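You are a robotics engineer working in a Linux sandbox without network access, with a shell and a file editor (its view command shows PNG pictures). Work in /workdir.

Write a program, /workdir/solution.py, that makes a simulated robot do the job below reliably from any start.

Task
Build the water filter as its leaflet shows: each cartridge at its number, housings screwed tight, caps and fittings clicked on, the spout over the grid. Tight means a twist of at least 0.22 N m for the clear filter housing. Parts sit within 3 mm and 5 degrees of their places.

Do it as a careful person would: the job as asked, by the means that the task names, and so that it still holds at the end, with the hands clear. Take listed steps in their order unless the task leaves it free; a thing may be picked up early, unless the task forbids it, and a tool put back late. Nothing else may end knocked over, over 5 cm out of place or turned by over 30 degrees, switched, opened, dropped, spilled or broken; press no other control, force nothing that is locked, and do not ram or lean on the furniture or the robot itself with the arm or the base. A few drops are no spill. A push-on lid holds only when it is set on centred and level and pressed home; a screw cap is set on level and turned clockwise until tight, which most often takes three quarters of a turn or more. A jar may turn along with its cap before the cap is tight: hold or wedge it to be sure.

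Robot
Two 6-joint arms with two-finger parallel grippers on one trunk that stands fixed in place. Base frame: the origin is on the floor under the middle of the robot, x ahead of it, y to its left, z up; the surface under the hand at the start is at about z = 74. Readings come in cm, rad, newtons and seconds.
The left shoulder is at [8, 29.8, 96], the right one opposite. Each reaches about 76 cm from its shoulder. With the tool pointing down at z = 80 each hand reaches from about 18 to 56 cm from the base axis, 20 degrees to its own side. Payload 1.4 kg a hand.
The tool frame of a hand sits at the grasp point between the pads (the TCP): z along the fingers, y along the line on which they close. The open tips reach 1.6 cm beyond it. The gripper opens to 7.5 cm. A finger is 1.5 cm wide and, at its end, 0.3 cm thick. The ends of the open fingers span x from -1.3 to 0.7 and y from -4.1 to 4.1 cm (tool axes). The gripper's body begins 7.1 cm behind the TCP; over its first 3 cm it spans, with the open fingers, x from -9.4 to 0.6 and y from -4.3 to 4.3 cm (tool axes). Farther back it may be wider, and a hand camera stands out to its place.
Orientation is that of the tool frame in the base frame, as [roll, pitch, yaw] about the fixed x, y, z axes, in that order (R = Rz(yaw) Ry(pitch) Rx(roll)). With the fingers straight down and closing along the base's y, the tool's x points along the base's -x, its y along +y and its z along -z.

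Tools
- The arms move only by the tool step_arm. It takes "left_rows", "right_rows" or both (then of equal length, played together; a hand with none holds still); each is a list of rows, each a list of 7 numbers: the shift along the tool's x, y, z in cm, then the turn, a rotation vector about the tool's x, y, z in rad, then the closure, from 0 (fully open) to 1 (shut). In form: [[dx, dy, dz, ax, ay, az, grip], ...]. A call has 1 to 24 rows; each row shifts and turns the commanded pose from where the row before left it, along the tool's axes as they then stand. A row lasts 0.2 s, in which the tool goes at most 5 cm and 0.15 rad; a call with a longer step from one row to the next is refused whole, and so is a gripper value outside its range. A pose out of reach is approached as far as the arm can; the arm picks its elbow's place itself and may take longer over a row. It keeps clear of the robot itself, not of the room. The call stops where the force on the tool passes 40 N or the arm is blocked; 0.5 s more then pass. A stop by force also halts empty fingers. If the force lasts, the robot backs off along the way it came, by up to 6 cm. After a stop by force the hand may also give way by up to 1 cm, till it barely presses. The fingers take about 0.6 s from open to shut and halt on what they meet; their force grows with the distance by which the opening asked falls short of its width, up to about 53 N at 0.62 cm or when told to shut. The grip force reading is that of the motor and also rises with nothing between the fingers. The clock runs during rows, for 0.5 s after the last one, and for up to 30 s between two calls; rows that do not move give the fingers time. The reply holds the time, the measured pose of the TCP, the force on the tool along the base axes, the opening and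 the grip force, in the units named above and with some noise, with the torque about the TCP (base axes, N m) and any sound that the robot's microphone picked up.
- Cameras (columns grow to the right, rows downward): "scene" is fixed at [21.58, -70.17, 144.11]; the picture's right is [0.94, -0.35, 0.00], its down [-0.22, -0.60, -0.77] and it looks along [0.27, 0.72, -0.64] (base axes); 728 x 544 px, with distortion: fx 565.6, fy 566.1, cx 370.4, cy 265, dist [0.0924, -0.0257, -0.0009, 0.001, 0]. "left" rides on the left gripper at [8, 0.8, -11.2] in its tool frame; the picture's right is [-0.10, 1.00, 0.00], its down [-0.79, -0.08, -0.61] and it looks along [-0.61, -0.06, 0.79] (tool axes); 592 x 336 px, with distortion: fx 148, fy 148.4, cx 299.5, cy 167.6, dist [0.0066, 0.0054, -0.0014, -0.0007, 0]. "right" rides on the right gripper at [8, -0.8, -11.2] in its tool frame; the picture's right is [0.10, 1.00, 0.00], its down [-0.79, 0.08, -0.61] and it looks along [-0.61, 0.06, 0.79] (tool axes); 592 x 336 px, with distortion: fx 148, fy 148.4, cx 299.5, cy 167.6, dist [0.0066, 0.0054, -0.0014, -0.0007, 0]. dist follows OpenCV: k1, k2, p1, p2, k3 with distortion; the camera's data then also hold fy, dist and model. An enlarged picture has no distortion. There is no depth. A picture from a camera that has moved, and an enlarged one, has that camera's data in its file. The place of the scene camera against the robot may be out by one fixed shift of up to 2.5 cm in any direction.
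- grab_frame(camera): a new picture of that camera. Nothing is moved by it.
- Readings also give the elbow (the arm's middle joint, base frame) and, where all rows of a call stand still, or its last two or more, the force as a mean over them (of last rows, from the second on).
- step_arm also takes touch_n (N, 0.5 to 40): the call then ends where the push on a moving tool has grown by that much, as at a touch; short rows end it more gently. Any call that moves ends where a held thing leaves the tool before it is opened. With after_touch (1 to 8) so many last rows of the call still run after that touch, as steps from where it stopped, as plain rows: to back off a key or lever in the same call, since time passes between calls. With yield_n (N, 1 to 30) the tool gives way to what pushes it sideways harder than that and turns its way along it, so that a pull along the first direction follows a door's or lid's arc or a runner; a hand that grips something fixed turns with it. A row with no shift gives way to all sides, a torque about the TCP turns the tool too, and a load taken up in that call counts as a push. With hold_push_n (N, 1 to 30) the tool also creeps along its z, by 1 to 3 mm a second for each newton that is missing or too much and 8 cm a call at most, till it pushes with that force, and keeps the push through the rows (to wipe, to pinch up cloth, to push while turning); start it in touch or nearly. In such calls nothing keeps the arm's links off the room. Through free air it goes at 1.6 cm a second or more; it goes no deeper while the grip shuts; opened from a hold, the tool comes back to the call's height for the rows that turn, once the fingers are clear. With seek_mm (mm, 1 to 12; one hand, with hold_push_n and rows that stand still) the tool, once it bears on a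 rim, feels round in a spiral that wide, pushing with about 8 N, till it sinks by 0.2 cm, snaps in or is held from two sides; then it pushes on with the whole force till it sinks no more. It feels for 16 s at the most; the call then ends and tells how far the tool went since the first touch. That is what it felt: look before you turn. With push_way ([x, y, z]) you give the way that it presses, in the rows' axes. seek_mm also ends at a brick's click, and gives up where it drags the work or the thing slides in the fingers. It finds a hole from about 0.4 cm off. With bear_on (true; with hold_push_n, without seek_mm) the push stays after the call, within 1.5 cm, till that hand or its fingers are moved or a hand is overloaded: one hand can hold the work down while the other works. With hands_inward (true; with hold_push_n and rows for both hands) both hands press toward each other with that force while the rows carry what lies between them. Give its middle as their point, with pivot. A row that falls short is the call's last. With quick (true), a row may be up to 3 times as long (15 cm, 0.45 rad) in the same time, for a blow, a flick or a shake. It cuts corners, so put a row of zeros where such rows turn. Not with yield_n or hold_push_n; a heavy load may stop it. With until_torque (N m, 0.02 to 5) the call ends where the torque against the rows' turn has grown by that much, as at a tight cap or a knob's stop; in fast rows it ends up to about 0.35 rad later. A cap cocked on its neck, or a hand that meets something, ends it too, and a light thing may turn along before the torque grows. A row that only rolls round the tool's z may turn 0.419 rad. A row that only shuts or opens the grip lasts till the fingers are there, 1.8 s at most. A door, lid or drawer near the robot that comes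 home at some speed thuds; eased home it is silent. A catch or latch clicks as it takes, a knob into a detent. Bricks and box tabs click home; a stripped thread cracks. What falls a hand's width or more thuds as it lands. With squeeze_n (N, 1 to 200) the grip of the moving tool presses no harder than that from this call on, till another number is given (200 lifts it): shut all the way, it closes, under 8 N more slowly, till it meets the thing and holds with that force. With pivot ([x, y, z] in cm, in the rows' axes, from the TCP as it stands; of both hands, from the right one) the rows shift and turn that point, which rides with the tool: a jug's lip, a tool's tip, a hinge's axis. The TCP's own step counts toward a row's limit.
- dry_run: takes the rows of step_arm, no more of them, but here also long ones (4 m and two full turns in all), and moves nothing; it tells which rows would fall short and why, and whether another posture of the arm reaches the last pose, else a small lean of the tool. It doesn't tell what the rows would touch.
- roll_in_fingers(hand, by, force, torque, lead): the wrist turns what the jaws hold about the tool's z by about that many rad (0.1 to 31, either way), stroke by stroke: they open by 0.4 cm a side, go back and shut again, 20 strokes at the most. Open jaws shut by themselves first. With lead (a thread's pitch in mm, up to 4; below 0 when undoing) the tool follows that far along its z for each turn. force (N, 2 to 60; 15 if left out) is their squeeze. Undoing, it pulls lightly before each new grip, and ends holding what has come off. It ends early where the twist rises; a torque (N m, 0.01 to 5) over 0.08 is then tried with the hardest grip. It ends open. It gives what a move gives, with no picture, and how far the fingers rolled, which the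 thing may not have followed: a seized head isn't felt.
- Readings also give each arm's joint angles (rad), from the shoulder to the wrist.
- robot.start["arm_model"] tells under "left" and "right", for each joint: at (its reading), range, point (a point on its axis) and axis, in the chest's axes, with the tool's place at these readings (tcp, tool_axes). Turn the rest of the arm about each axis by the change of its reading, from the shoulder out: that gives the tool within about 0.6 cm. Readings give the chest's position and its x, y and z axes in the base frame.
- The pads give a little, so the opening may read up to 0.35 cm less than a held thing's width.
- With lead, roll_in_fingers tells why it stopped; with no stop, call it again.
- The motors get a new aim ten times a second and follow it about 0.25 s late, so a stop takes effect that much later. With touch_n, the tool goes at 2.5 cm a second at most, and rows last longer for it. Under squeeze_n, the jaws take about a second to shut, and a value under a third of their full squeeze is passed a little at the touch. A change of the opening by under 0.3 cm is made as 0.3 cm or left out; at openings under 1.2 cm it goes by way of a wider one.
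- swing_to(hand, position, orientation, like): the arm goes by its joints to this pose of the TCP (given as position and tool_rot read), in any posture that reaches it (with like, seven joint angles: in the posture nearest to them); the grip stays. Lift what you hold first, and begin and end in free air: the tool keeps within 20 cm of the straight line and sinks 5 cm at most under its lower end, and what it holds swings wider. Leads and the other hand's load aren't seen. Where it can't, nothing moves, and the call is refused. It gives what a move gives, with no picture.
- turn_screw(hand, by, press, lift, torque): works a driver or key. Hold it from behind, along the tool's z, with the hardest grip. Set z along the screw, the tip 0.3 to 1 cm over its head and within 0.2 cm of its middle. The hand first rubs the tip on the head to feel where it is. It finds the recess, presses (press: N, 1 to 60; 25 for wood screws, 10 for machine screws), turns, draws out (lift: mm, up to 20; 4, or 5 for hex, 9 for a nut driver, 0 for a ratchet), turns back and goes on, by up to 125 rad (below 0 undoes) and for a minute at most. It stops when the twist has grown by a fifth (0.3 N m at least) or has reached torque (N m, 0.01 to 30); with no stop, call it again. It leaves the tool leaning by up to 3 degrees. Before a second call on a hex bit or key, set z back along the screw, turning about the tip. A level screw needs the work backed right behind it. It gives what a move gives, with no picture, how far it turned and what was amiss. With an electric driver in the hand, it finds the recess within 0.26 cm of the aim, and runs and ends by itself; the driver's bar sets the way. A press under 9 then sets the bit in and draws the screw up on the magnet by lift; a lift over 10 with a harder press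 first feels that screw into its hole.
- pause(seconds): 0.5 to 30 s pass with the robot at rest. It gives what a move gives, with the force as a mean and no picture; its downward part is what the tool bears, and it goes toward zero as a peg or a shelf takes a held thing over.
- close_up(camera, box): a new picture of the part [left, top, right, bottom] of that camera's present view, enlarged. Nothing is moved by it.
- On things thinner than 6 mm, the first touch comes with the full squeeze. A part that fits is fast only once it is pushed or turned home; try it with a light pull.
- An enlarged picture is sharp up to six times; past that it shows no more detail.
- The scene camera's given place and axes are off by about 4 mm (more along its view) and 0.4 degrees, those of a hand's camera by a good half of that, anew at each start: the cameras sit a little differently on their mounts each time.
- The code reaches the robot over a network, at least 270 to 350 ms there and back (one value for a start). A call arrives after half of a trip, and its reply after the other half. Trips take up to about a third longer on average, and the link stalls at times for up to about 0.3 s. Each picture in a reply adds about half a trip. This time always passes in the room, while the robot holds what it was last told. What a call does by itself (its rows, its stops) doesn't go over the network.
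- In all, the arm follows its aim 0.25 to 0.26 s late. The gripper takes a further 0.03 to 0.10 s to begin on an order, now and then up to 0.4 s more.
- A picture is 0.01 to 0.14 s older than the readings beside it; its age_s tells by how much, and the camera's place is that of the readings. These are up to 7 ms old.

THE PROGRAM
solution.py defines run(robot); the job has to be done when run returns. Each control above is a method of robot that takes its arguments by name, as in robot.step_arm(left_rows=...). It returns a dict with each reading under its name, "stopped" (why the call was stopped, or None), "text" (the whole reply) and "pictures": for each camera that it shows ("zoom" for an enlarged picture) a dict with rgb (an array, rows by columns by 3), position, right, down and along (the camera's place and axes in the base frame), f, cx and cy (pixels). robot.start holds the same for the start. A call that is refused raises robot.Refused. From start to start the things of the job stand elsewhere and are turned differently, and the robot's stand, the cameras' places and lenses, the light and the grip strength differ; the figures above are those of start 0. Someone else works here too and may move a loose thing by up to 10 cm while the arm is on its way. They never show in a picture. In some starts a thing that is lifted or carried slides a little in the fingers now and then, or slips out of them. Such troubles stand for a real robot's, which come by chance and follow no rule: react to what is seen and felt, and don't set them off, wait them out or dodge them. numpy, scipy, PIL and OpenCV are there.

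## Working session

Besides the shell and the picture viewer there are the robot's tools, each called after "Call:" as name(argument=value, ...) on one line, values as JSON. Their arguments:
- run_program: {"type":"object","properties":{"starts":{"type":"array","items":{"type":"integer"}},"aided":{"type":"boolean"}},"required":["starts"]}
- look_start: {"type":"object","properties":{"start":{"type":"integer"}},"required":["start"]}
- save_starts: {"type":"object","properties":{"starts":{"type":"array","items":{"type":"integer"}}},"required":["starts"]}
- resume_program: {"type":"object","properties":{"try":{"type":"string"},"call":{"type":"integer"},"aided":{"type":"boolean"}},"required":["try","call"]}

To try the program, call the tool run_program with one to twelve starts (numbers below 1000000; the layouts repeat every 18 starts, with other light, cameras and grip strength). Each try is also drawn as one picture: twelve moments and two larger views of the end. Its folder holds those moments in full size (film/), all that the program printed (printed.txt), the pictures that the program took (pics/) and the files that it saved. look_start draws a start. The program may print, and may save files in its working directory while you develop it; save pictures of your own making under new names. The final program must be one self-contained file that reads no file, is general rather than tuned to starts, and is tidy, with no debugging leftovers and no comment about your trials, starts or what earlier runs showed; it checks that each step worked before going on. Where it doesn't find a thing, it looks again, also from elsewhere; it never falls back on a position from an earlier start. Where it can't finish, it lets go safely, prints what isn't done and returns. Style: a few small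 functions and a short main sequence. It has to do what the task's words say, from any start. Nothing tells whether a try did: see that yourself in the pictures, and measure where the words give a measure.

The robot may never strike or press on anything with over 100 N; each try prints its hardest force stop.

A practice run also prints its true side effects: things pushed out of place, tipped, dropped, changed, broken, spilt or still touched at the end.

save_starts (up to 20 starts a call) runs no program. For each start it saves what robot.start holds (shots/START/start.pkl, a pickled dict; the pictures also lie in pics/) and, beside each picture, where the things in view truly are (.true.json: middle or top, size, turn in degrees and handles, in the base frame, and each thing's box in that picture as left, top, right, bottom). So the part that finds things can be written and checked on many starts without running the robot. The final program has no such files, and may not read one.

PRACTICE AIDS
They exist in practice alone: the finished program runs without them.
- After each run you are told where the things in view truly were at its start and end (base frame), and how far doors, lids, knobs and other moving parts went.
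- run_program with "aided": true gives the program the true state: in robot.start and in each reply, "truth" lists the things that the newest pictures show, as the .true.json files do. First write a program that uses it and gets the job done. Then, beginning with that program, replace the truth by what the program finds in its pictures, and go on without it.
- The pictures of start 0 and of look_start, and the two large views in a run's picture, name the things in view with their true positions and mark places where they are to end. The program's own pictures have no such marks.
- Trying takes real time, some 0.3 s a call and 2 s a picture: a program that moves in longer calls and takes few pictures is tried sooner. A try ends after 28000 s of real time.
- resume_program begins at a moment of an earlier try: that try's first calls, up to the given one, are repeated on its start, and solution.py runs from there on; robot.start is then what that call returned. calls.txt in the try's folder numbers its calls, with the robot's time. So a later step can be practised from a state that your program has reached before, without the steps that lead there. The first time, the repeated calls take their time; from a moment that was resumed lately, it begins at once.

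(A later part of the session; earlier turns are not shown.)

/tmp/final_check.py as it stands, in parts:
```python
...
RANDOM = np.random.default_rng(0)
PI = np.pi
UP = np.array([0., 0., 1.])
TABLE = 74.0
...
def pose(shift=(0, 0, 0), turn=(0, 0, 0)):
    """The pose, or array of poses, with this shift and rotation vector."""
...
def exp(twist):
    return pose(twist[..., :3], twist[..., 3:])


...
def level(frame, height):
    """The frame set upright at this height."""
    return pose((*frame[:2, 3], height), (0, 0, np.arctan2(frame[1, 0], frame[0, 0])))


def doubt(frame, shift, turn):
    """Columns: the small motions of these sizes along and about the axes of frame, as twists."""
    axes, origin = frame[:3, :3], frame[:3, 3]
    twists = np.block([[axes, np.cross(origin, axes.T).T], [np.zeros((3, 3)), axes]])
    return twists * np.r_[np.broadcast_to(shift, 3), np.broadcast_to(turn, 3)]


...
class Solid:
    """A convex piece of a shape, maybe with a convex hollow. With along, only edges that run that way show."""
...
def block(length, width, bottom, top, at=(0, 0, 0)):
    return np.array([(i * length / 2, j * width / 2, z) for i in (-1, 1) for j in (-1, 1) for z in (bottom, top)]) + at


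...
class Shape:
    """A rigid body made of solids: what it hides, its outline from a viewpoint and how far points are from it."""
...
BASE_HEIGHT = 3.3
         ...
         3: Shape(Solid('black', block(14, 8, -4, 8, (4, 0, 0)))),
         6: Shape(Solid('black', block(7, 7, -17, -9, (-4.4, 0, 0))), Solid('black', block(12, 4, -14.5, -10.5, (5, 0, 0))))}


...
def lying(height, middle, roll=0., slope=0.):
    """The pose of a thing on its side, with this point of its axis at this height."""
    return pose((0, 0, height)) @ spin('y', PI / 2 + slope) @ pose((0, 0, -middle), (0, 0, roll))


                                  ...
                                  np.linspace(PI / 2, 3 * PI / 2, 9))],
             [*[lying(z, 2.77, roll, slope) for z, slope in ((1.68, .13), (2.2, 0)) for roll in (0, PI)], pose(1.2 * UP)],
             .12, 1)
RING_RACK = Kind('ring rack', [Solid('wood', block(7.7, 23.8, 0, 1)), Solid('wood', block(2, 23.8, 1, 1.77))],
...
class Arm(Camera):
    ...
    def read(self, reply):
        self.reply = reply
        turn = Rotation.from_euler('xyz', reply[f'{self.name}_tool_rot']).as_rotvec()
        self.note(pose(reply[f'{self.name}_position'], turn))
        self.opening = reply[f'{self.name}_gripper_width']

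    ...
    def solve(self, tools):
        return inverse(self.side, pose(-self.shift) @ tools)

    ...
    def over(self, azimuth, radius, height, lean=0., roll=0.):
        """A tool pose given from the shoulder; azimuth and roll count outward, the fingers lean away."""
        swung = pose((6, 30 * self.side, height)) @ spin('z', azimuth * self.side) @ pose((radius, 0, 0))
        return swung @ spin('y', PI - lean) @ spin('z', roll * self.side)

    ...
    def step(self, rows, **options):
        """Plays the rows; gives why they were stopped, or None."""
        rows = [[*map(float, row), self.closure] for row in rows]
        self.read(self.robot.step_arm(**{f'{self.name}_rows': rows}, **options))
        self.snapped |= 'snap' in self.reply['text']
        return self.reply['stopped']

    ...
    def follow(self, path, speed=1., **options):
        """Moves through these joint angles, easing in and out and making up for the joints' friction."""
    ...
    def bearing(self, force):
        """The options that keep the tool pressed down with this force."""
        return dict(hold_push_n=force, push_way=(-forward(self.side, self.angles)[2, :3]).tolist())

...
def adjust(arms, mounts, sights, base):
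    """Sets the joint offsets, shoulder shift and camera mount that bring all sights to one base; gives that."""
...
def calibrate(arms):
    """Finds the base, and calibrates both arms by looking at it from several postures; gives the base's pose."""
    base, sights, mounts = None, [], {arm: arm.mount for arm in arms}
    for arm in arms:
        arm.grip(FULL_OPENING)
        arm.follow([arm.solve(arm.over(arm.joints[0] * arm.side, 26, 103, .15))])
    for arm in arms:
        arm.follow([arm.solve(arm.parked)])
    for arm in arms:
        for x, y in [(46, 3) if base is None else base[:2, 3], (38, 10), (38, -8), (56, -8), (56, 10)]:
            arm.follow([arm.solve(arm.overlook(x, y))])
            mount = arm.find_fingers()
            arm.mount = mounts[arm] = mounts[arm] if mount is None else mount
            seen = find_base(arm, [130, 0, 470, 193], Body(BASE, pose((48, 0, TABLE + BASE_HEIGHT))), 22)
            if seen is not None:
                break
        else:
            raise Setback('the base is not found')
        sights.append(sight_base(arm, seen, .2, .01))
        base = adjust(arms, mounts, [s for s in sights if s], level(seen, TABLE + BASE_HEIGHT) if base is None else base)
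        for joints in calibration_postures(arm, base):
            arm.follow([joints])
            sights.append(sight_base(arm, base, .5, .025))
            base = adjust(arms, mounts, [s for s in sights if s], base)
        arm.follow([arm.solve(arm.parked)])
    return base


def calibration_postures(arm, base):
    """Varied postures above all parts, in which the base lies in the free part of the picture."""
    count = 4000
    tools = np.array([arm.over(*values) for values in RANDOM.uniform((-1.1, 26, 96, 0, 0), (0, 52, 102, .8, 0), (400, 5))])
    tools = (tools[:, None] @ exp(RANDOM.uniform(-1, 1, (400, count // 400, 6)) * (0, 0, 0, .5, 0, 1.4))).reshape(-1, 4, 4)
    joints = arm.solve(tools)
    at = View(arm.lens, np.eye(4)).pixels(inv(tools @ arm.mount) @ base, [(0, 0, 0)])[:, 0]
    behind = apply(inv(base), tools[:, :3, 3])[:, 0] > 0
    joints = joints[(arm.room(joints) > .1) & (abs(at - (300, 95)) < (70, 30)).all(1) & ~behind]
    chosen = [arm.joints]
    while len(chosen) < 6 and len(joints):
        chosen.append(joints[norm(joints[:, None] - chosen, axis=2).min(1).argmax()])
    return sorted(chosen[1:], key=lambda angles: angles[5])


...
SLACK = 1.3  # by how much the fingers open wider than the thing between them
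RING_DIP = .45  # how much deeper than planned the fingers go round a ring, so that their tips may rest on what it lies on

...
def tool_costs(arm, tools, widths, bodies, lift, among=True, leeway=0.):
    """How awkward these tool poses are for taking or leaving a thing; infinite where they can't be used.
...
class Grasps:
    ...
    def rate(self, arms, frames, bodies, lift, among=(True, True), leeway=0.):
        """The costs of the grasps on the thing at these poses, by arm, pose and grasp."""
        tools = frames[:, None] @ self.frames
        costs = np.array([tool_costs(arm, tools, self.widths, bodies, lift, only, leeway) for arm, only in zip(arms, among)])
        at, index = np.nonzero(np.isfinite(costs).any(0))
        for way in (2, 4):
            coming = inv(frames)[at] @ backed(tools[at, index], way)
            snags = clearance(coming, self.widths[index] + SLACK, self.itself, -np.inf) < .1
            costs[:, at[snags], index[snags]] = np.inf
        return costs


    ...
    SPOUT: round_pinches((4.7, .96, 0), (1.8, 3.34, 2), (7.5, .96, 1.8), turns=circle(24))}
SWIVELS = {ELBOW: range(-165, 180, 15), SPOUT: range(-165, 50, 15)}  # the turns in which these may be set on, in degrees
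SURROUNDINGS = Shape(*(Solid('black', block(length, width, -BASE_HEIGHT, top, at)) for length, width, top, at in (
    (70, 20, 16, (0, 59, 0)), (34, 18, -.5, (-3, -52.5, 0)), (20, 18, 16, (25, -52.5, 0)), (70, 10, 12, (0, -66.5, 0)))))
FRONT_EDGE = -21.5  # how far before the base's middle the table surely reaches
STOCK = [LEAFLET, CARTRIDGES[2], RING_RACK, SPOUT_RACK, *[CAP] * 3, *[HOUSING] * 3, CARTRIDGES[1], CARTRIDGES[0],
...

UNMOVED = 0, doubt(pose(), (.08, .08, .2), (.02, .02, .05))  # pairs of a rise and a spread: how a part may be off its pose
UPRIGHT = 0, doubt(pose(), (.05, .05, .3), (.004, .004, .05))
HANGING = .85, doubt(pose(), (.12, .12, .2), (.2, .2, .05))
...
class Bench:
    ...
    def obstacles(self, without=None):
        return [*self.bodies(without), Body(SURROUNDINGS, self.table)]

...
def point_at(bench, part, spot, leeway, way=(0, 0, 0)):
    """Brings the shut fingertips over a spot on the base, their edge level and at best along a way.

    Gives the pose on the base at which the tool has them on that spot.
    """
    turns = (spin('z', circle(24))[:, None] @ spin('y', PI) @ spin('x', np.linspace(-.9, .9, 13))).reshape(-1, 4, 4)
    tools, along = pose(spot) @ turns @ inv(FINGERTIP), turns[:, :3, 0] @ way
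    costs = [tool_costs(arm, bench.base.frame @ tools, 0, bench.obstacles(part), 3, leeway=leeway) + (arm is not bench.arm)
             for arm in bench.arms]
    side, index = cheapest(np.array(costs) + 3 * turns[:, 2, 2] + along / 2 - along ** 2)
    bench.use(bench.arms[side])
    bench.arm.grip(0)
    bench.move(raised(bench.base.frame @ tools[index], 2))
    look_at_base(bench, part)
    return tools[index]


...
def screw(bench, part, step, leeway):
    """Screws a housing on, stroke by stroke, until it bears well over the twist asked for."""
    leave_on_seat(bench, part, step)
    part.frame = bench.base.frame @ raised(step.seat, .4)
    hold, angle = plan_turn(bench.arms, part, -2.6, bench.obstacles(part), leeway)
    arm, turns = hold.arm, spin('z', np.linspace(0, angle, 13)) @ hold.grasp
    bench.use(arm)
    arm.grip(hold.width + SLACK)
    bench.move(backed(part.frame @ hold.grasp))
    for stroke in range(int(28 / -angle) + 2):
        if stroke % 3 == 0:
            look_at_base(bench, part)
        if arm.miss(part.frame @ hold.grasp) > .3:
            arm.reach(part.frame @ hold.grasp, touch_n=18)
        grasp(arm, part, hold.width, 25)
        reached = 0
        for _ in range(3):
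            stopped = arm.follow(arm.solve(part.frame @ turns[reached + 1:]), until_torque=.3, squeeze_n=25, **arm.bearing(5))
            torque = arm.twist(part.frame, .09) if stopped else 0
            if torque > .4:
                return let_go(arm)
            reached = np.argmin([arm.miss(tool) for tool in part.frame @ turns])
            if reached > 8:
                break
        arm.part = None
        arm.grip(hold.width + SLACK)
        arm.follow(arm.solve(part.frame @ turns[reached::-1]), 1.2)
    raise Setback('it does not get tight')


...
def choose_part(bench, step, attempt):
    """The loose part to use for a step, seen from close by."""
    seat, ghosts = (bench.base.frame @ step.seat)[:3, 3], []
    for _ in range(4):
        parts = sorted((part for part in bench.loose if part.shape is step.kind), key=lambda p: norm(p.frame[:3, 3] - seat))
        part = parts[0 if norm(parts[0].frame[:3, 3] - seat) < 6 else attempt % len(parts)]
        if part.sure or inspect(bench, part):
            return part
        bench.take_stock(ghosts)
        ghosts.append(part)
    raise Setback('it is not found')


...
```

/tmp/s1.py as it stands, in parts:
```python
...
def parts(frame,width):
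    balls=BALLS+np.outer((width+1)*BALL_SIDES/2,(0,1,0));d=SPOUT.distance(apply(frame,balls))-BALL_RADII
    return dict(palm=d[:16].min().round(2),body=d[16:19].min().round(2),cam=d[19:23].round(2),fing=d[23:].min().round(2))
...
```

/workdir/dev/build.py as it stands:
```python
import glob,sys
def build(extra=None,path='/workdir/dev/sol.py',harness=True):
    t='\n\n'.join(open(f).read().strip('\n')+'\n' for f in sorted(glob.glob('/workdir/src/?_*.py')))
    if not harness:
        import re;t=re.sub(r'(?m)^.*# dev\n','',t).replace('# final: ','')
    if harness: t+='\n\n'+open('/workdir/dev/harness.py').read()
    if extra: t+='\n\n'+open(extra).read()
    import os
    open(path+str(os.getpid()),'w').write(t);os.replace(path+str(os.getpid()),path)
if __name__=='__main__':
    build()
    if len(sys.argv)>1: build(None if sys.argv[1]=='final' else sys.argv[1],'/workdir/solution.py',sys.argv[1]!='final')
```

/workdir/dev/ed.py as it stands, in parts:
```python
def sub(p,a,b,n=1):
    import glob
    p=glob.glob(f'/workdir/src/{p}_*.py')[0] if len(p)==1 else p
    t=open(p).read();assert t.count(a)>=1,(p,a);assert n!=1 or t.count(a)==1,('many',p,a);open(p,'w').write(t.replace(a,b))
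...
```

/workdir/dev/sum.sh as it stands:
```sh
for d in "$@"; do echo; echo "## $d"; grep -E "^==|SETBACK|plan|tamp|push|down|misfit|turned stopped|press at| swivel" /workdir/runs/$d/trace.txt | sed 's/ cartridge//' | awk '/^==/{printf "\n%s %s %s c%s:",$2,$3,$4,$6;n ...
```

```bash
cd /workdir; awk 'length>120{print FILENAME": "FNR": "length}' src/*.py; grep -n "# dev\|# final" src/*.py; python - <<'E'
import ast,re,collections
s=open('/tmp/final_check.py').read();t=ast.parse(s)
words=collections.Counter(re.findall(r'[A-Za-z_]\w*',s))
defs=set()
for n in ast.walk(t):
    if isinstance(n,(ast.FunctionDef,ast.ClassDef)): defs.add(n.name)
    if isinstance(n,ast.Name) and isinstance(n.ctx,ast.Store): defs.add(n.id)
    if isinstance(n,ast.Attribute) and isinstance(n.ctx,ast.Store): defs.add(n.attr)
    if isinstance(n,ast.alias): defs.add(n.asname or n.name)
    if isinstance(n,ast.arg): defs.add(n.arg)
print([d for d in defs if words[d]<2])
for f in ast.walk(t):
    if isinstance(f,ast.FunctionDef):
        loads={n.id for n in ast.walk(f) if isinstance(n,ast.Name) and isinstance(n.ctx,ast.Load)}
        st={n.id for n in ast.walk(f) if isinstance(n,ast.Name) and isinstance(n.ctx,ast.Store)}|{a.arg for a in f.args.args}
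        u=st-loads-{'_','self'}
        if u: print(f.name,u)
E
```

```text
src/c_parts.py: 49: 125
src/c_parts.py: 116: 122
src/e_arm.py: 149: 156
src/f_finding.py: 105: 123
src/g_calibration.py: 83: 121
src/g_calibration.py: 96: 123
src/g_calibration.py: 97: 123
src/h_planning.py: 19: 122
src/h_planning.py: 81: 187
src/h_planning.py: 151: 125
src/h_planning.py: 182: 226
src/h_planning.py: 214: 273
src/i_job.py: 20: 121
src/i_job.py: 22: 121
src/j_bench.py: 3: 123
src/k_handling.py: 82: 189
src/k_handling.py: 87: 121
src/k_handling.py: 131: 123
src/k_handling.py: 151: 186
src/k_handling.py: 188: 258
src/k_handling.py: 230: 126
src/l_main.py: 12: 124
src/e_arm.py:149:        before = self.joints; stopped = self.play(aims, **options); note_move(self, before, fine[-1], trail, count, options, stopped); return stopped  # dev
src/e_arm.py:217:            say('   push', self.reply[f'{self.name}_ft_force'], (self.tool @ point)[:3, 3], stopped)  # dev
src/f_finding.py:105:            say('  stock', kind.name, bodies[index].middle.round(), 'up', fit.frame[2, 2], fit.support, fit.overlap)  # dev
src/g_calibration.py:24:        trace('find base', fit, [close], base.shape, frame)  # dev
src/g_calibration.py:89:    say('sights', [s is not None for s in sights].count(True), base[:2, 3], log(base)[5])  # dev
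src/h_planning.py:81:    say('   tight route', len(options), np.array([min(o[0] for o in options[:7]), min(o[0] for o in options)]), 'c', arm.robot.n) if options[min(len(options), 7) - 1][0] > 0 else 0  # dev
src/h_planning.py:182:    say('  turn', arms[arm].name, np.degrees(angles[length + 1]), 'of', np.degrees(angle), 'cost', costs[length, arm, turn, index], 'lean', np.degrees(np.arccos(-grasps.frames[index][2, 2])), grasps.frames[index][2, 3])  # dev
src/h_planning.py:214:    say('  plan', arms[arm].name, totals.min(), first[arm, index], 'station' if end else '', 'lean', *(np.degrees(np.arccos(np.clip(-(f @ grasps.frames[index])[2, 2], -1, 1))).round() for f in (part.frame, ends[end] if end else goals[0])), 'w', grasps.widths[index])  # dev
src/j_bench.py:102:        trace('inspect', fit, views, part.shape, part.frame)  # dev
src/j_bench.py:124:    trace(f'part{fits.index(fit)}/{len(fits)}', fit, views, part.shape, part.frame)  # dev
src/j_bench.py:154:        trace(f'base by {camera.name}', fit, among, base.shape, base.frame)  # dev
src/j_bench.py:196:        trace('part by others', fit, views, part.shape, part.frame)  # dev
src/j_bench.py:226:    say('  misfit', np.array(misfit(bench, part, step)) * (10, 10, 57.3, 57.3))  # dev
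src/k_handling.py:14:    say('   at', log(inv(part.frame @ hold.grasp) @ arm.tool)[:3] * 10, (arm.reply['stopped'] or '')[:70])  # dev
src/k_handling.py:21:    say('   grasp', arm.opening, width)  # dev
src/k_handling.py:69:        say('   off', rise, off[:3] * 10, np.degrees(off[3:]).round(1), 'c', arm.robot.n)  # dev
src/k_handling.py:82:    say('   down', height, (part.frame - bench.base.frame @ place)[:3, 3] * 10, np.degrees(np.arccos(part.frame[2, 2])).round(1), arm.reply[arm.name + '_ft_force'], 'c', arm.robot.n)  # dev
src/k_handling.py:138:    say('   point', bench.arm.name, 'along', along[index], 'lean', np.degrees(np.arccos(-turns[index, 2, 2])))  # dev
src/k_handling.py:151:        tip = (inv(bench.base.frame @ step.seat) @ arm.tool @ FINGERTIP)[:3, 3]; say('   tamp', arm.name, 'r,z', np.array([tip @ high, tip[2]]), arm.reply[arm.name + '_ft_force'])  # dev
src/k_handling.py:160:    say('   press at', (inv(bench.base.frame @ step.seat) @ arm.tool @ FINGERTIP)[:3, 3])  # dev
src/k_handling.py:188:        say('   swivel', np.degrees(angle), 'foot', (inv(bench.base.frame @ step.seat) @ part.frame)[:3, 3] * 10, 'lean', np.degrees(np.arccos(part.frame[2, 2])), arm.reply[arm.name + '_ft_force'], arm.reply[arm.name + '_ft_torque'], 'c', arm.robot.n)  # dev
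src/k_handling.py:232:            say('   turned', (stopped or '')[:30], torque, arm.reply[arm.name + '_ft_force'], 'c', arm.robot.n)  # dev
src/l_main.py:28:            say('  room', part.shape.name, now, then) if then > now + .5 else 0  # dev
src/l_main.py:78:        checkpoint(bench, step, attempt, work)  # dev
src/l_main.py:84:            say('!! SETBACK', trouble, 'c', bench.arm.robot.n)  # dev
src/l_main.py:90:    robot = Logged(robot)  # dev
src/l_main.py:93:        bench.set_up() if not resumed(bench, left) else 0  # dev
src/l_main.py:94:        # final: bench.set_up()
[]
```

```bash
cd /workdir/dev; cat ed.py; python - <<'E'
exec(open('/workdir/dev/ed.py').read())
sub('c',"""         6: Shape(Solid('black', block(7, 7, -17, -9, (-4.4, 0, 0))), Solid('black', block(12, 4, -14.5, -10.5, (5, 0, 0))))}""",
"""         6: Shape(Solid('black', block(7, 7, -17, -9, (-4.4, 0, 0))),
                  Solid('black', block(12, 4, -14.5, -10.5, (5, 0, 0))))}""")
sub('c',"""             [*[lying(z, 2.77, roll, slope) for z, slope in ((1.68, .13), (2.2, 0)) for roll in (0, PI)], pose(1.2 * UP)],
             .12, 1)""","""             [*[lying(z, 2.77, roll, slope) for z, slope in ((1.68, .13), (2.2, 0)) for roll in (0, PI)],
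              pose(1.2 * UP)], .12, 1)""")
sub('g',"""        base = adjust(arms, mounts, [s for s in sights if s], level(seen, TABLE + BASE_HEIGHT) if base is None else base)
""","""        base = level(seen, TABLE + BASE_HEIGHT) if base is None else base
        base = adjust(arms, mounts, [s for s in sights if s], base)
""")
sub('g',"""    count = 4000
    tools = np.array([arm.over(*values) for values in RANDOM.uniform((-1.1, 26, 96, 0, 0), (0, 52, 102, .8, 0), (400, 5))])
    tools = (tools[:, None] @ exp(RANDOM.uniform(-1, 1, (400, count // 400, 6)) * (0, 0, 0, .5, 0, 1.4))).reshape(-1, 4, 4)
""","""    places = RANDOM.uniform((-1.1, 26, 96, 0, 0), (0, 52, 102, .8, 0), (400, 5))
    turns = exp(RANDOM.uniform(-1, 1, (400, 10, 6)) * (0, 0, 0, .5, 0, 1.4))
    tools = (np.array([arm.over(*place) for place in places])[:, None] @ turns).reshape(-1, 4, 4)
""")
sub('h',"""RING_DIP = .45  # how much deeper than planned the fingers go round a ring, so that their tips may rest on what it lies on""",
"""RING_DIP = .45  # how much deeper the fingers go round a ring, so that their tips may rest on what it lies on""")
sub('h',"""        costs = np.array([tool_costs(arm, tools, self.widths, bodies, lift, only, leeway) for arm, only in zip(arms, among)])""",
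"""        costs = np.array([tool_costs(arm, tools, self.widths, bodies, lift, only, leeway)
                          for arm, only in zip(arms, among)])""")
sub('i',"""# the turns in which these may be set on, in degrees""","""# the turns, in degrees, in which these go on""")
sub('i',"""    (70, 20, 16, (0, 59, 0)), (34, 18, -.5, (-3, -52.5, 0)), (20, 18, 16, (25, -52.5, 0)), (70, 10, 12, (0, -66.5, 0)))))""",
"""    (70, 20, 16, (0, 59, 0)), (34, 18, -.5, (-3, -52.5, 0)), (20, 18, 16, (25, -52.5, 0)),
    (70, 10, 12, (0, -66.5, 0)))))""")
sub('j',"""UNMOVED = 0, doubt(pose(), (.08, .08, .2), (.02, .02, .05))  # pairs of a rise and a spread: how a part may be off its pose
""","""# Pairs of a rise and a spread: how a part may be off its pose.
UNMOVED = 0, doubt(pose(), (.08, .08, .2), (.02, .02, .05))
""")
sub('k',"""    \"\"\"Lines the load up over one of these places on the base and lowers it; if it lands on a rim, tries again beside.\"\"\"""",
"""    \"\"\"Lines the load up over one of these places on the base and lowers it; after landing on a rim, tries beside.\"\"\"""")
sub('k',"""    costs = [tool_costs(arm, bench.base.frame @ tools, 0, bench.obstacles(part), 3, leeway=leeway) + (arm is not bench.arm)
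             for arm in bench.arms]""","""    costs = [tool_costs(arm, bench.base.frame @ tools, 0, bench.obstacles(part), 3, leeway=leeway)
             + (arm is not bench.arm) for arm in bench.arms]""")
sub('k',"""            stopped = arm.follow(arm.solve(part.frame @ turns[reached + 1:]), until_torque=.3, squeeze_n=25, **arm.bearing(5))
""","""            path = arm.solve(part.frame @ turns[reached + 1:])
            stopped = arm.follow(path, until_torque=.3, squeeze_n=25, **arm.bearing(5))
""")
sub('l',"""        parts = sorted((part for part in bench.loose if part.shape is step.kind), key=lambda p: norm(p.frame[:3, 3] - seat))
""","""        parts = [part for part in bench.loose if part.shape is step.kind]
        parts.sort(key=lambda part: norm(part.frame[:3, 3] - seat))
""")
E
python build.py final; awk 'length>120{print FILENAME": "FNR": "length}' /workdir/solution.py; python -c "
import sys;sys.path.insert(0,'/workdir');import solution;print('ok')"; diff <(python -c "import ast;print(ast.unparse(ast.parse(open('/tmp/final_check.py').read())))") <(python -c "import ast;print(ast.unparse(ast.parse(open('/workdir/solution.py').read())))"); rm -rf /workdir/__pycache__; cat xk.py; cat harness.py
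```

```text
def sub(p,a,b,n=1):
    import glob
    p=glob.glob(f'/workdir/src/{p}_*.py')[0] if len(p)==1 else p
    t=open(p).read();assert t.count(a)>=1,(p,a);assert n!=1 or t.count(a)==1,('many',p,a);open(p,'w').write(t.replace(a,b))
def between(p,a,b,new):
    import glob
    p=glob.glob(f'/workdir/src/{p}_*.py')[0] if len(p)==1 else p
    t=open(p).read();i=t.index(a);j=t.index(b,i+1) if b else len(t);open(p,'w').write(t[:i]+new+t[j:])
ok
919c919,920
<         base = adjust(arms, mounts, [s for s in sights if s], level(seen, TABLE + BASE_HEIGHT) if base is None else base)
---
>         base = level(seen, TABLE + BASE_HEIGHT) if base is None else base
>         base = adjust(arms, mounts, [s for s in sights if s], base)
929,931c930,932
<     count = 4000
<     tools = np.array([arm.over(*values) for values in RANDOM.uniform((-1.1, 26, 96, 0, 0), (0, 52, 102, 0.8, 0), (400, 5))])
<     tools = (tools[:, None] @ exp(RANDOM.uniform(-1, 1, (400, count // 400, 6)) * (0, 0, 0, 0.5, 0, 1.4))).reshape(-1, 4, 4)
---
>     places = RANDOM.uniform((-1.1, 26, 96, 0, 0), (0, 52, 102, 0.8, 0), (400, 5))
>     turns = exp(RANDOM.uniform(-1, 1, (400, 10, 6)) * (0, 0, 0, 0.5, 0, 1.4))
>     tools = (np.array([arm.over(*place) for place in places])[:, None] @ turns).reshape(-1, 4, 4)
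1436c1437
<     """Lines the load up over one of these places on the base and lowers it; if it lands on a rim, tries again beside."""
---
>     """Lines the load up over one of these places on the base and lowers it; after landing on a rim, tries beside."""
1565c1566,1567
<             stopped = arm.follow(arm.solve(part.frame @ turns[reached + 1:]), until_torque=0.3, squeeze_n=25, **arm.bearing(5))
---
>             path = arm.solve(part.frame @ turns[reached + 1:])
>             stopped = arm.follow(path, until_torque=0.3, squeeze_n=25, **arm.bearing(5))
1585c1587,1588
<         parts = sorted((part for part in bench.loose if part.shape is step.kind), key=lambda p: norm(p.frame[:3, 3] - seat))
---
>         parts = [part for part in bench.loose if part.shape is step.kind]
>         parts.sort(key=lambda part: norm(part.frame[:3, 3] - seat))
KEEP=True;TRIES=5;LIMIT=140
import pickle,time,sys,resource
np.set_printoptions(precision=3,suppress=True,linewidth=200)
class Logged:
    def __init__(s,robot,first=0): s._r=robot;s.start=pickle.load(open('/workdir/shots/0/start.pkl','rb')) if RESUME else robot.start;s.Refused=robot.Refused;s.n=first;s.log=[];s.t=robot.start.get('time_s',0)
    def __getattr__(s,name):
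        f=getattr(s._r,name)
        def call(**k):
            s.n+=1;w=time.time();r=f(**k);WALL[name]=WALL.get(name,0)+time.time()-w;s.t=r.get('time_s',s.t)
            s.last=r;note_call(s.n,name,k,r);s.truth=r.get('truth') or getattr(s,'__dict__').get('truth')
            return r
        return call
def note_call(n,name,k,r):
    if name=='close_up': return
    h='left' if 'left_rows' in k else 'right';rows=k.get(h+'_rows',[])
    s=[l for l in r['text'].split('\n') if not l.startswith(('left_','right_','chest','time_s','left joints','right joints'))]
    with open('calls.log','a') as f: f.write(f"{n} {r.get('time_s')} {name} {h} rows {len(rows)} {({a:b for a,b in k.items() if 'rows' not in a and a!='push_way'})} p {r.get(h+'_position')} F {r.get(h+'_ft_force')} w {r.get(h+'_gripper_width')} {r.get('stopped')} | {' '.join(s)}\n")
def _named():
    return {id(v):k for k,v in globals().items() if k.isupper() and type(v).__name__ in('Shape','Kind') and k!='_'}|{id(v):f'CARTRIDGES[{i}]' for i,v in enumerate(CARTRIDGES)}
def save(path,obj):
    names=_named()
    class P(pickle.Pickler):
        def persistent_id(s,o):
            if isinstance(o,Logged): return 'robot'
            if isinstance(o,type) and o.__name__ in globals() and globals()[o.__name__] is o: return o.__name__
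            return names.get(id(o))
    with open(path,'wb') as f: P(f).dump(obj)
def load(path,robot=None):
    class U(pickle.Unpickler):
        def persistent_load(s,k): return robot if k=='robot' else eval(k)
    with open(path,'rb') as f: return U(f).load()
WALL={};T0=time.time();KEEP=False;RESUME=None;STOP=99;TRIES=4;LIMIT=110;SHOTS=[];LOG=[]
def say(*a):
    t=' '.join(str(np.round(x,2)) if isinstance(x,(float,np.ndarray,np.floating)) else str(x) for x in a);LOG.append(t)
    with open('trace.txt','a') as f: f.write(t+'\n')
def shot(view,items,label=''):
    im=view.rgb.copy()
    for shape,frame in items:
        P,n=view.outline(shape,frame)
        for u in view.pixels(frame,P): cv2.circle(im,tuple(int(a) for a in np.round(u*16)),14,(255,0,255),-1,cv2.LINE_AA,4)
    cv2.putText(im,f'{len(SHOTS)} {label}',(4,18),0,.6,(255,255,0),2);cv2.imwrite(f'shot{len(SHOTS):03d}.jpg',im[...,::-1]);SHOTS.append(label)
def trace(tag,*a):
    if a and isinstance(a[0],Fit):
        fit,views,shape,guess=a;m=apply(guess,[shape.middle])[0];d=apply(fit.frame,[shape.middle])[0]-m
        say(f'  {tag} #{len(SHOTS)} {getattr(shape,"name","")} sup {fit.support:.2f} n {fit.found:.0f}',*([f'ov {fit.overlap:.2f}'] if hasattr(fit,'overlap') else []),'d',np.round(d*10,1),'mm tilt',np.degrees(np.arccos(np.clip(fit.frame[:3,2]@guess[:3,2],-1,1))).round(1))
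        if KEEP:
            vs=[]
            for v in views:
                w=View.__new__(View);w.__dict__={k:x for k,x in v.__dict__.items() if k not in('smooth','tints')};vs.append(w)
            save(f'fit{len(SHOTS):03d}.pkl',(tag,vs,shape,guess,fit.frame))
        for v in views: shot(v,[(shape,fit.frame)],tag)
    else: say(' ',tag,*a)
def state(arm,goal=None):
    r=arm.reply;n=arm.name;s=[l for l in r['text'].split('\n') if not l.startswith(('left_','right_','chest','time_s','left joints','right joints','right_','left_'))]
    T=arm.tool@(arm.load.frame if arm.load else np.eye(4));d=[] if goal is None else ['off',np.round((T-goal)[:3,3]*10,1),np.degrees(T[:2,2]).round(1)]
    say('   c',arm.robot.n,'t',r['time_s'],*d,'F',r[n+'_ft_force'],'Tz',r[n+'_ft_torque'][2],'w',arm.opening,r[n+'_finger_force'],'|',*s)
def truth_of(robot,part):
    T=[x for x in robot.__dict__.get('truth') or [] if all(w in x['name'] for w in part.shape.name.split())]
    if not T: return None
    x=min(T,key=lambda x:norm(x['centre']-part.middle));return x['centre'],x['tilt'],x['yaw']
def checkpoint(bench,step,attempt,work):
    if work is make_room and not attempt: return
    say('==',STEPS.index(step),step.kind.name,attempt,'c',bench.arm.robot.n,'t',bench.arm.robot.t)
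    bench.base.shape.__dict__.pop('grid',None) if bench.base.shape is not BASE else 0
    say('   wall',round((time.time()-T0)/60,1),'cpu',round(time.process_time()/60,1),{k:round(v/60,1) for k,v in WALL.items()},'MB',resource.getrusage(0).ru_maxrss//1024)
    save(f'state{bench.arm.robot.n}.pkl',(bench,bench.arm.robot.n,STEPS.index(step)))
    if STEPS.index(step)>=STOP or attempt>=TRIES or time.time()-T0>LIMIT*60: raise SystemExit
def resumed(bench,left):
    if not RESUME: return False
    robot=bench.arm.robot;old,robot.n,i=load('/workdir/runs/'+RESUME,robot);bench.__dict__.update(old.__dict__);del left[:i];return True
def note_move(arm,before,goal,trail,count,options,stopped):
    with open('moves.txt','a') as f: f.write(' '.join(map(str,[arm.robot.n,arm.side,count,int('touch_n' in options),int('hold_push_n' in options),int(bool(stopped)),*np.r_[before,goal,arm.joints,trail,arm.aim-arm.angles].round(5)]))+'\n')
```

```bash
cd /workdir/dev; python build.py xk.py
```

```text
(no output)
```

Call:
run_program(starts=[31,32,35])

```text
start 31: the program ran to its end; ended at 2208 s after 1092 calls; force stops 0; side effects: none; picture: runs/040_start31/film.png
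truly, at the start (base frame, cm): red seal ring middle [57.0, -17.9, 76.0], turned -90.0 degrees; white filter cartridge middle [37.0, 32.2, 79.1], turned -160.0 degrees; red seal ring middle [57.0, -26.3, 76.0], turned -90.0 degrees; black filter cartridge middle [44.0, 38.5, 79.1], turned -85.0 degrees; red seal ring middle [57.0, -34.7, 76.0], turned -90.0 degrees; orange filter cartridge middle [49.2, 21.0, 79.1], turned -93.0 degrees; grey drip dish middle [37.2, -23.5, 74.8], turned 177.0 degrees; steel drip grid middle [48.3, -35.1, 75.1], turned -93.0 degrees; blue end cap middle [30.4, 4.8, 74.7], turned 114.0 degrees; clear filter housing middle [57.9, 20.0, 79.8], turned -82.0 degrees; blue end cap middle [31.2, 15.6, 74.7], turned -111.0 degrees; clear filter housing middle [59.2, 27.8, 76.9], turned 54.0 degrees; blue end cap middle [28.9, 28.0, 74.7], turned 103.0 degrees; clear filter housing middle [56.6, 40.4, 76.9], turned -106.0 degrees; curved spout middle [46.1, -14.4, 75.2], turned 62.0 degrees; black flow knob middle [34.1, -8.6, 75.2], turned 126.0 degrees
truly, at the end (base frame, cm): red seal ring middle [52.5, 10.5, 77.6], turned -147.0 degrees; white filter cartridge middle [52.5, 10.5, 82.5], turned 176.0 degrees; red seal ring middle [52.5, 1.8, 77.6], turned -112.0 degrees; black filter cartridge middle [52.6, 1.7, 82.5], turned -125.0 degrees; red seal ring middle [52.5, -7.1, 77.6], turned -18.0 degrees; orange filter cartridge middle [52.6, -7.1, 82.5], turned -114.0 degrees; grey drip dish middle [44.1, 4.8, 78.2], turned 90.0 degrees; steel drip grid middle [44.0, 4.7, 78.9], turned 90.0 degrees; blue end cap middle [52.6, 1.7, 87.6], turned 142.0 degrees; clear filter housing middle [52.6, 10.5, 83.7], turned 75.0 degrees; blue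 end cap middle [52.5, 10.5, 87.6], turned -102.0 degrees; clear filter housing middle [52.6, 1.7, 83.7], turned 24.0 degrees; blue end cap middle [52.6, -7.1, 87.6], turned 150.0 degrees; clear filter housing middle [52.6, -7.1, 83.7], turned -51.0 degrees; curved spout middle [43.9, 9.0, 84.0], turned -90.0 degrees; black flow knob middle [44.0, -3.5, 78.6], turned -179.0 degrees
The water filter is built.

start 32: the program ran to its end; ended at 2363 s after 1135 calls; force stops 0; side effects: none; picture: runs/040_start32/film.png
truly, at the start (base frame, cm): red seal ring middle [54.6, -11.9, 76.0], turned -82.0 degrees; white filter cartridge middle [48.5, 28.4, 79.1], turned 161.0 degrees; red seal ring middle [55.8, -20.2, 76.0], turned -82.0 degrees; black filter cartridge middle [50.5, 42.0, 79.1], turned -23.0 degrees; red seal ring middle [57.0, -28.5, 76.0], turned -82.0 degrees; orange filter cartridge middle [42.0, 27.7, 79.1], turned -115.0 degrees; grey drip dish middle [32.4, 3.6, 74.8], turned 132.0 degrees; steel drip grid middle [30.6, -26.3, 75.1], turned 166.0 degrees; blue end cap middle [34.6, 21.1, 74.7], turned 96.0 degrees; clear filter housing middle [57.2, 26.7, 79.8], turned -87.0 degrees; blue end cap middle [34.1, 34.0, 74.7], turned -40.0 degrees; clear filter housing middle [66.4, 30.8, 79.8], turned -103.0 degrees; blue end cap middle [44.3, 33.9, 74.7], turned -179.0 degrees; clear filter housing middle [62.0, 45.0, 76.9], turned -159.0 degrees; curved spout middle [46.8, -22.0, 75.5], turned 77.0 degrees; black flow knob middle [29.1, -9.9, 75.2], turned 67.0 degrees
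truly, at the end (base frame, cm): red seal ring middle [52.6, 15.5, 77.6], turned -31.0 degrees; white filter cartridge middle [52.7, 15.5, 82.5], turned 147.0 degrees; red seal ring middle [52.5, 6.7, 77.6], turned -111.0 degrees; black filter cartridge middle [52.5, 6.7, 82.5], turned -62.0 degrees; red seal ring middle [52.4, -2.1, 77.6], turned -30.0 degrees; orange filter cartridge middle [52.4, -2.1, 82.5], turned -141.0 degrees; grey drip dish middle [43.9, 9.9, 78.2], turned -91.0 degrees; steel drip grid middle [43.8, 9.8, 78.9], turned -91.0 degrees; blue end cap middle [52.7, 15.5, 87.6], turned 175.0 degrees; clear filter housing middle [52.6, 15.5, 83.7], turned 75.0 degrees; blue end cap middle [52.4, -2.1, 87.6], turned -151.0 degrees; clear filter housing middle [52.5, 6.7, 83.7], turned 42.0 degrees; blue end cap middle [52.5, 6.7, 87.6], turned 132.0 degrees; clear filter housing middle [52.4, -2.1, 83.7], turned 25.0 degrees; curved spout middle [44.0, 14.1, 84.0], turned -90.0 degrees; black flow knob middle [43.9, 1.6, 78.6], turned 115.0 degrees
grid: it is not seen where it should be
elbow: it does not stay on
The water filter is built.

start 35: the program ran to its end; ended at 2760 s after 1320 calls; force stops 0; side effects: none; picture: runs/040_start35/film.png
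truly, at the start (base frame, cm): red seal ring middle [51.3, -27.6, 76.0], turned -84.0 degrees; white filter cartridge middle [30.6, 12.8, 79.1], turned 62.0 degrees; red seal ring middle [52.3, -36.0, 76.0], turned -84.0 degrees; black filter cartridge middle [47.6, 29.2, 79.1], turned -127.0 degrees; red seal ring middle [53.2, -44.3, 76.0], turned -84.0 degrees; orange filter cartridge middle [45.0, 11.5, 79.1], turned -93.0 degrees; grey drip dish middle [24.6, -13.5, 74.8], turned -80.0 degrees; steel drip grid middle [35.1, -45.9, 75.1], turned -180.0 degrees; blue end cap middle [23.0, -2.9, 74.7], turned 43.0 degrees; clear filter housing middle [53.2, 10.8, 79.8], turned -97.0 degrees; blue end cap middle [21.1, 10.8, 74.7], turned 50.0 degrees; clear filter housing middle [62.7, 18.9, 79.8], turned -98.0 degrees; blue end cap middle [25.9, 25.3, 74.7], turned 37.0 degrees; clear filter housing middle [44.0, 18.8, 79.8], turned -67.0 degrees; curved spout middle [34.1, -38.9, 75.8], turned -113.0 degrees; black flow knob middle [26.7, -26.0, 75.2], turned 154.0 degrees
truly, at the end (base frame, cm): red seal ring middle [47.6, 0.5, 77.6], turned 122.0 degrees; white filter cartridge middle [47.6, 0.5, 82.5], turned 69.0 degrees; red seal ring middle [47.6, -8.4, 77.6], turned -2.0 degrees; black filter cartridge middle [47.6, -8.3, 82.5], turned -165.0 degrees; red seal ring middle [47.5, -17.1, 77.6], turned -57.0 degrees; orange filter cartridge middle [47.6, -17.1, 82.5], turned -124.0 degrees; grey drip dish middle [39.1, -5.4, 78.2], turned 90.0 degrees; steel drip grid middle [39.0, -5.4, 79.0], turned -90.0 degrees; blue end cap middle [47.6, 0.5, 87.6], turned 0.0 degrees; clear filter housing middle [47.6, 0.5, 83.7], turned 63.0 degrees; blue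 end cap middle [47.6, -8.3, 87.6], turned -167.0 degrees; clear filter housing middle [47.6, -17.1, 83.7], turned 39.0 degrees; blue end cap middle [47.6, -17.1, 87.6], turned -28.0 degrees; clear filter housing middle [47.6, -8.3, 83.7], turned 62.0 degrees; curved spout middle [39.1, -1.0, 84.0], turned -88.0 degrees; black flow knob middle [39.0, -13.5, 78.6], turned -125.0 degrees
ring: it does not sit right
elbow: it does not go in
elbow: the fingers did not get round it
The water filter is built.
```

```bash
cd /workdir; for s in 31 32 35; do echo "--- $s"; grep -E "leant|left the tool|meet the robot|blocked|thud" runs/040_start$s/calls.log | cut -c1-330; grep -n "SETBACK\|tight route" runs/040_start$s/trace.txt; done; bash dev/sum.sh 040_start32 040_start35 | cut -c1-220
```

```text
--- 31
656:   tight route 8 [0.82 0.  ] c 1039
695:   tight route 15 [0.66 0.  ] c 1090
--- 32
484:!! SETBACK it is not seen where it should be c 808
554:!! SETBACK it does not stay on c 921
559:   tight route 21 [0.31 0.31] c 928
685:   tight route 8 [0.56 0.  ] c 1090
718:   tight route 8 [0.66 0.  ] c 1133
--- 35
120:!! SETBACK it does not sit right c 229
551:   tight route 7 [0.08 0.08] c 957
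614:!! SETBACK it does not go in c 1054
652:!! SETBACK the fingers did not get round it c 1117
776:   tight route 21 [0.7  0.69] c 1301
791:   tight route 8 [0.63 0.  ] c 1318

## 040_start32

0 ring 0 c71: P(l 6.17) [0.34 0.28 0.04 0. ]
1 ring 0 c98: P(r 5.25) [ 0.02 16.89 16.34 0. ] T T [0.77 0.01 0.01 0. ]
2 ring 0 c141: P(r 4.61) [0.43 0.21 0.03 0. ]
3 white 0 c169: P(l 3.22) d d d [0.42 0.38 0.07 0. ]
4 black 0 c227: P(l 3.56) d d [0.36 0.93 0.07 0. ]
5 orange 0 c263: P(l 3.57) d d [0.49 0.38 0.05 0. ]
6 cap 0 c300: P(l 5.25) d p20 [0.06 0.61 0. 0. ]
7 cap 0 c336: P(l 5.72) d p19 p24 p27 p30 p32 [0.09 0.21 0. 0. ]
8 cap 0 c374: P(l 6.45) d p22 [0.02 0.45 0. 0. ]
9 housing 0 c406: P(l 3.67) d t0.76 [0.4 1.49 0.08 0. ]
10 housing 0 c508: P(l 4.37) d t0.73 [0.09 0.85 0.16 0. ]
11 housing 0 c618: P(l 5.55) d t0.78 [0.1 0.3 0.17 0. ]
12 dish 0 c744: P(l 8.1) d [0.51 0.72 0.05 0.28]
13 grid 0 c779: P(r 9.13 st) P(l 4.46) << it is not seen where it should be c 808>>
13 grid 1 c814: P(l 5.02) d [0.89 0.16 0.12 0.59]
14 elbow 0 c854: P(r 7.02) d d d d << it does not stay on c 921>>
14 elbow 1 c927: P(r 4.49) d d s-134 s-39 s0 p23 [0.12 0.78 0.02 0.78]
15 knob 0 c1016: P(r 3.27) d d p22 [0.36 0.75 0.01 0. ]
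16 spout 0 c1053: P(r 5.6) d d s134 s0 p23 [0.36 0.41 0.21 0.66]
## 040_start35

0 ring 0 c72: P(r 4.24) [ 1.54 20.53 20.16 0. ] T T [0.42 0.17 0.03 0. ]
1 ring 0 c121: P(r 3.79) [0.58 0.07 0.04 0. ]
2 ring 0 c153: P(r 3.74) [ 0.24 18.9 18.17 0. ] T T [ 0.24 15.54 13.47 0. ] T T [ 0.36 14.3 12.27 0. ] T T [ 0.22 12.58 9.9 0. ] << it does not sit right c 229>>
2 ring 1 c235: T T [ 0.55 11.41 8.86 0. ] T T [0.46 0.26 0.04 0. ]
3 white 0 c267: P(l 2.98) d d [0.26 0.49 0.09 0. ]
4 black 0 c306: P(l 3.81) d d [0.37 0.15 0.08 0. ]
5 orange 0 c343: P(r 3.85) d d [0.58 0.6 0.08 0. ]
6 cap 0 c383: P(r 5.91) d p21 [0.03 0.64 0. 0. ]
7 cap 0 c423: P(r 6.5) d p21 [0.1 0.59 0. 0. ]
8 cap 0 c464: P(r 6.98) d p23 [0.08 0.25 0. 0. ]
9 housing 0 c504: P(l 3.92) d t0.59 [0.28 1.57 0.04 0. ]
10 housing 0 c619: P(l 3.91) d t0.3 t0.34 t0.65 [0.16 1.75 0.11 0. ]
11 housing 0 c736: P(l 5.03) d t0.24 t0.5 [0.46 0.85 0.09 0. ]
12 dish 0 c860: P(l 10.13) d [1.06 0.6 0.17 0.22]
13 grid 0 c912: P(r 4.49) d [1.11 0.27 0.15 0.21]
14 elbow 0 c945: P(r 8.12) d d d d d d d << it does not go in c 1054>>
14 elbow 1 c1065: P(r 10.31) d d << the fingers did not get round it c 1117>>
14 elbow 2 c1123: s108 s1 s0 p22 [1.05 0.33 1.02 0.76]
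15 knob 0 c1166: P(r 2.49) d d p18 [0.17 0.53 0.17 0. ]
16 spout 0 c1209: P(r 8.28 st) P(r 3.72) d d s132 s0 p23 [0.36 0.59 0.11 1.41]
```

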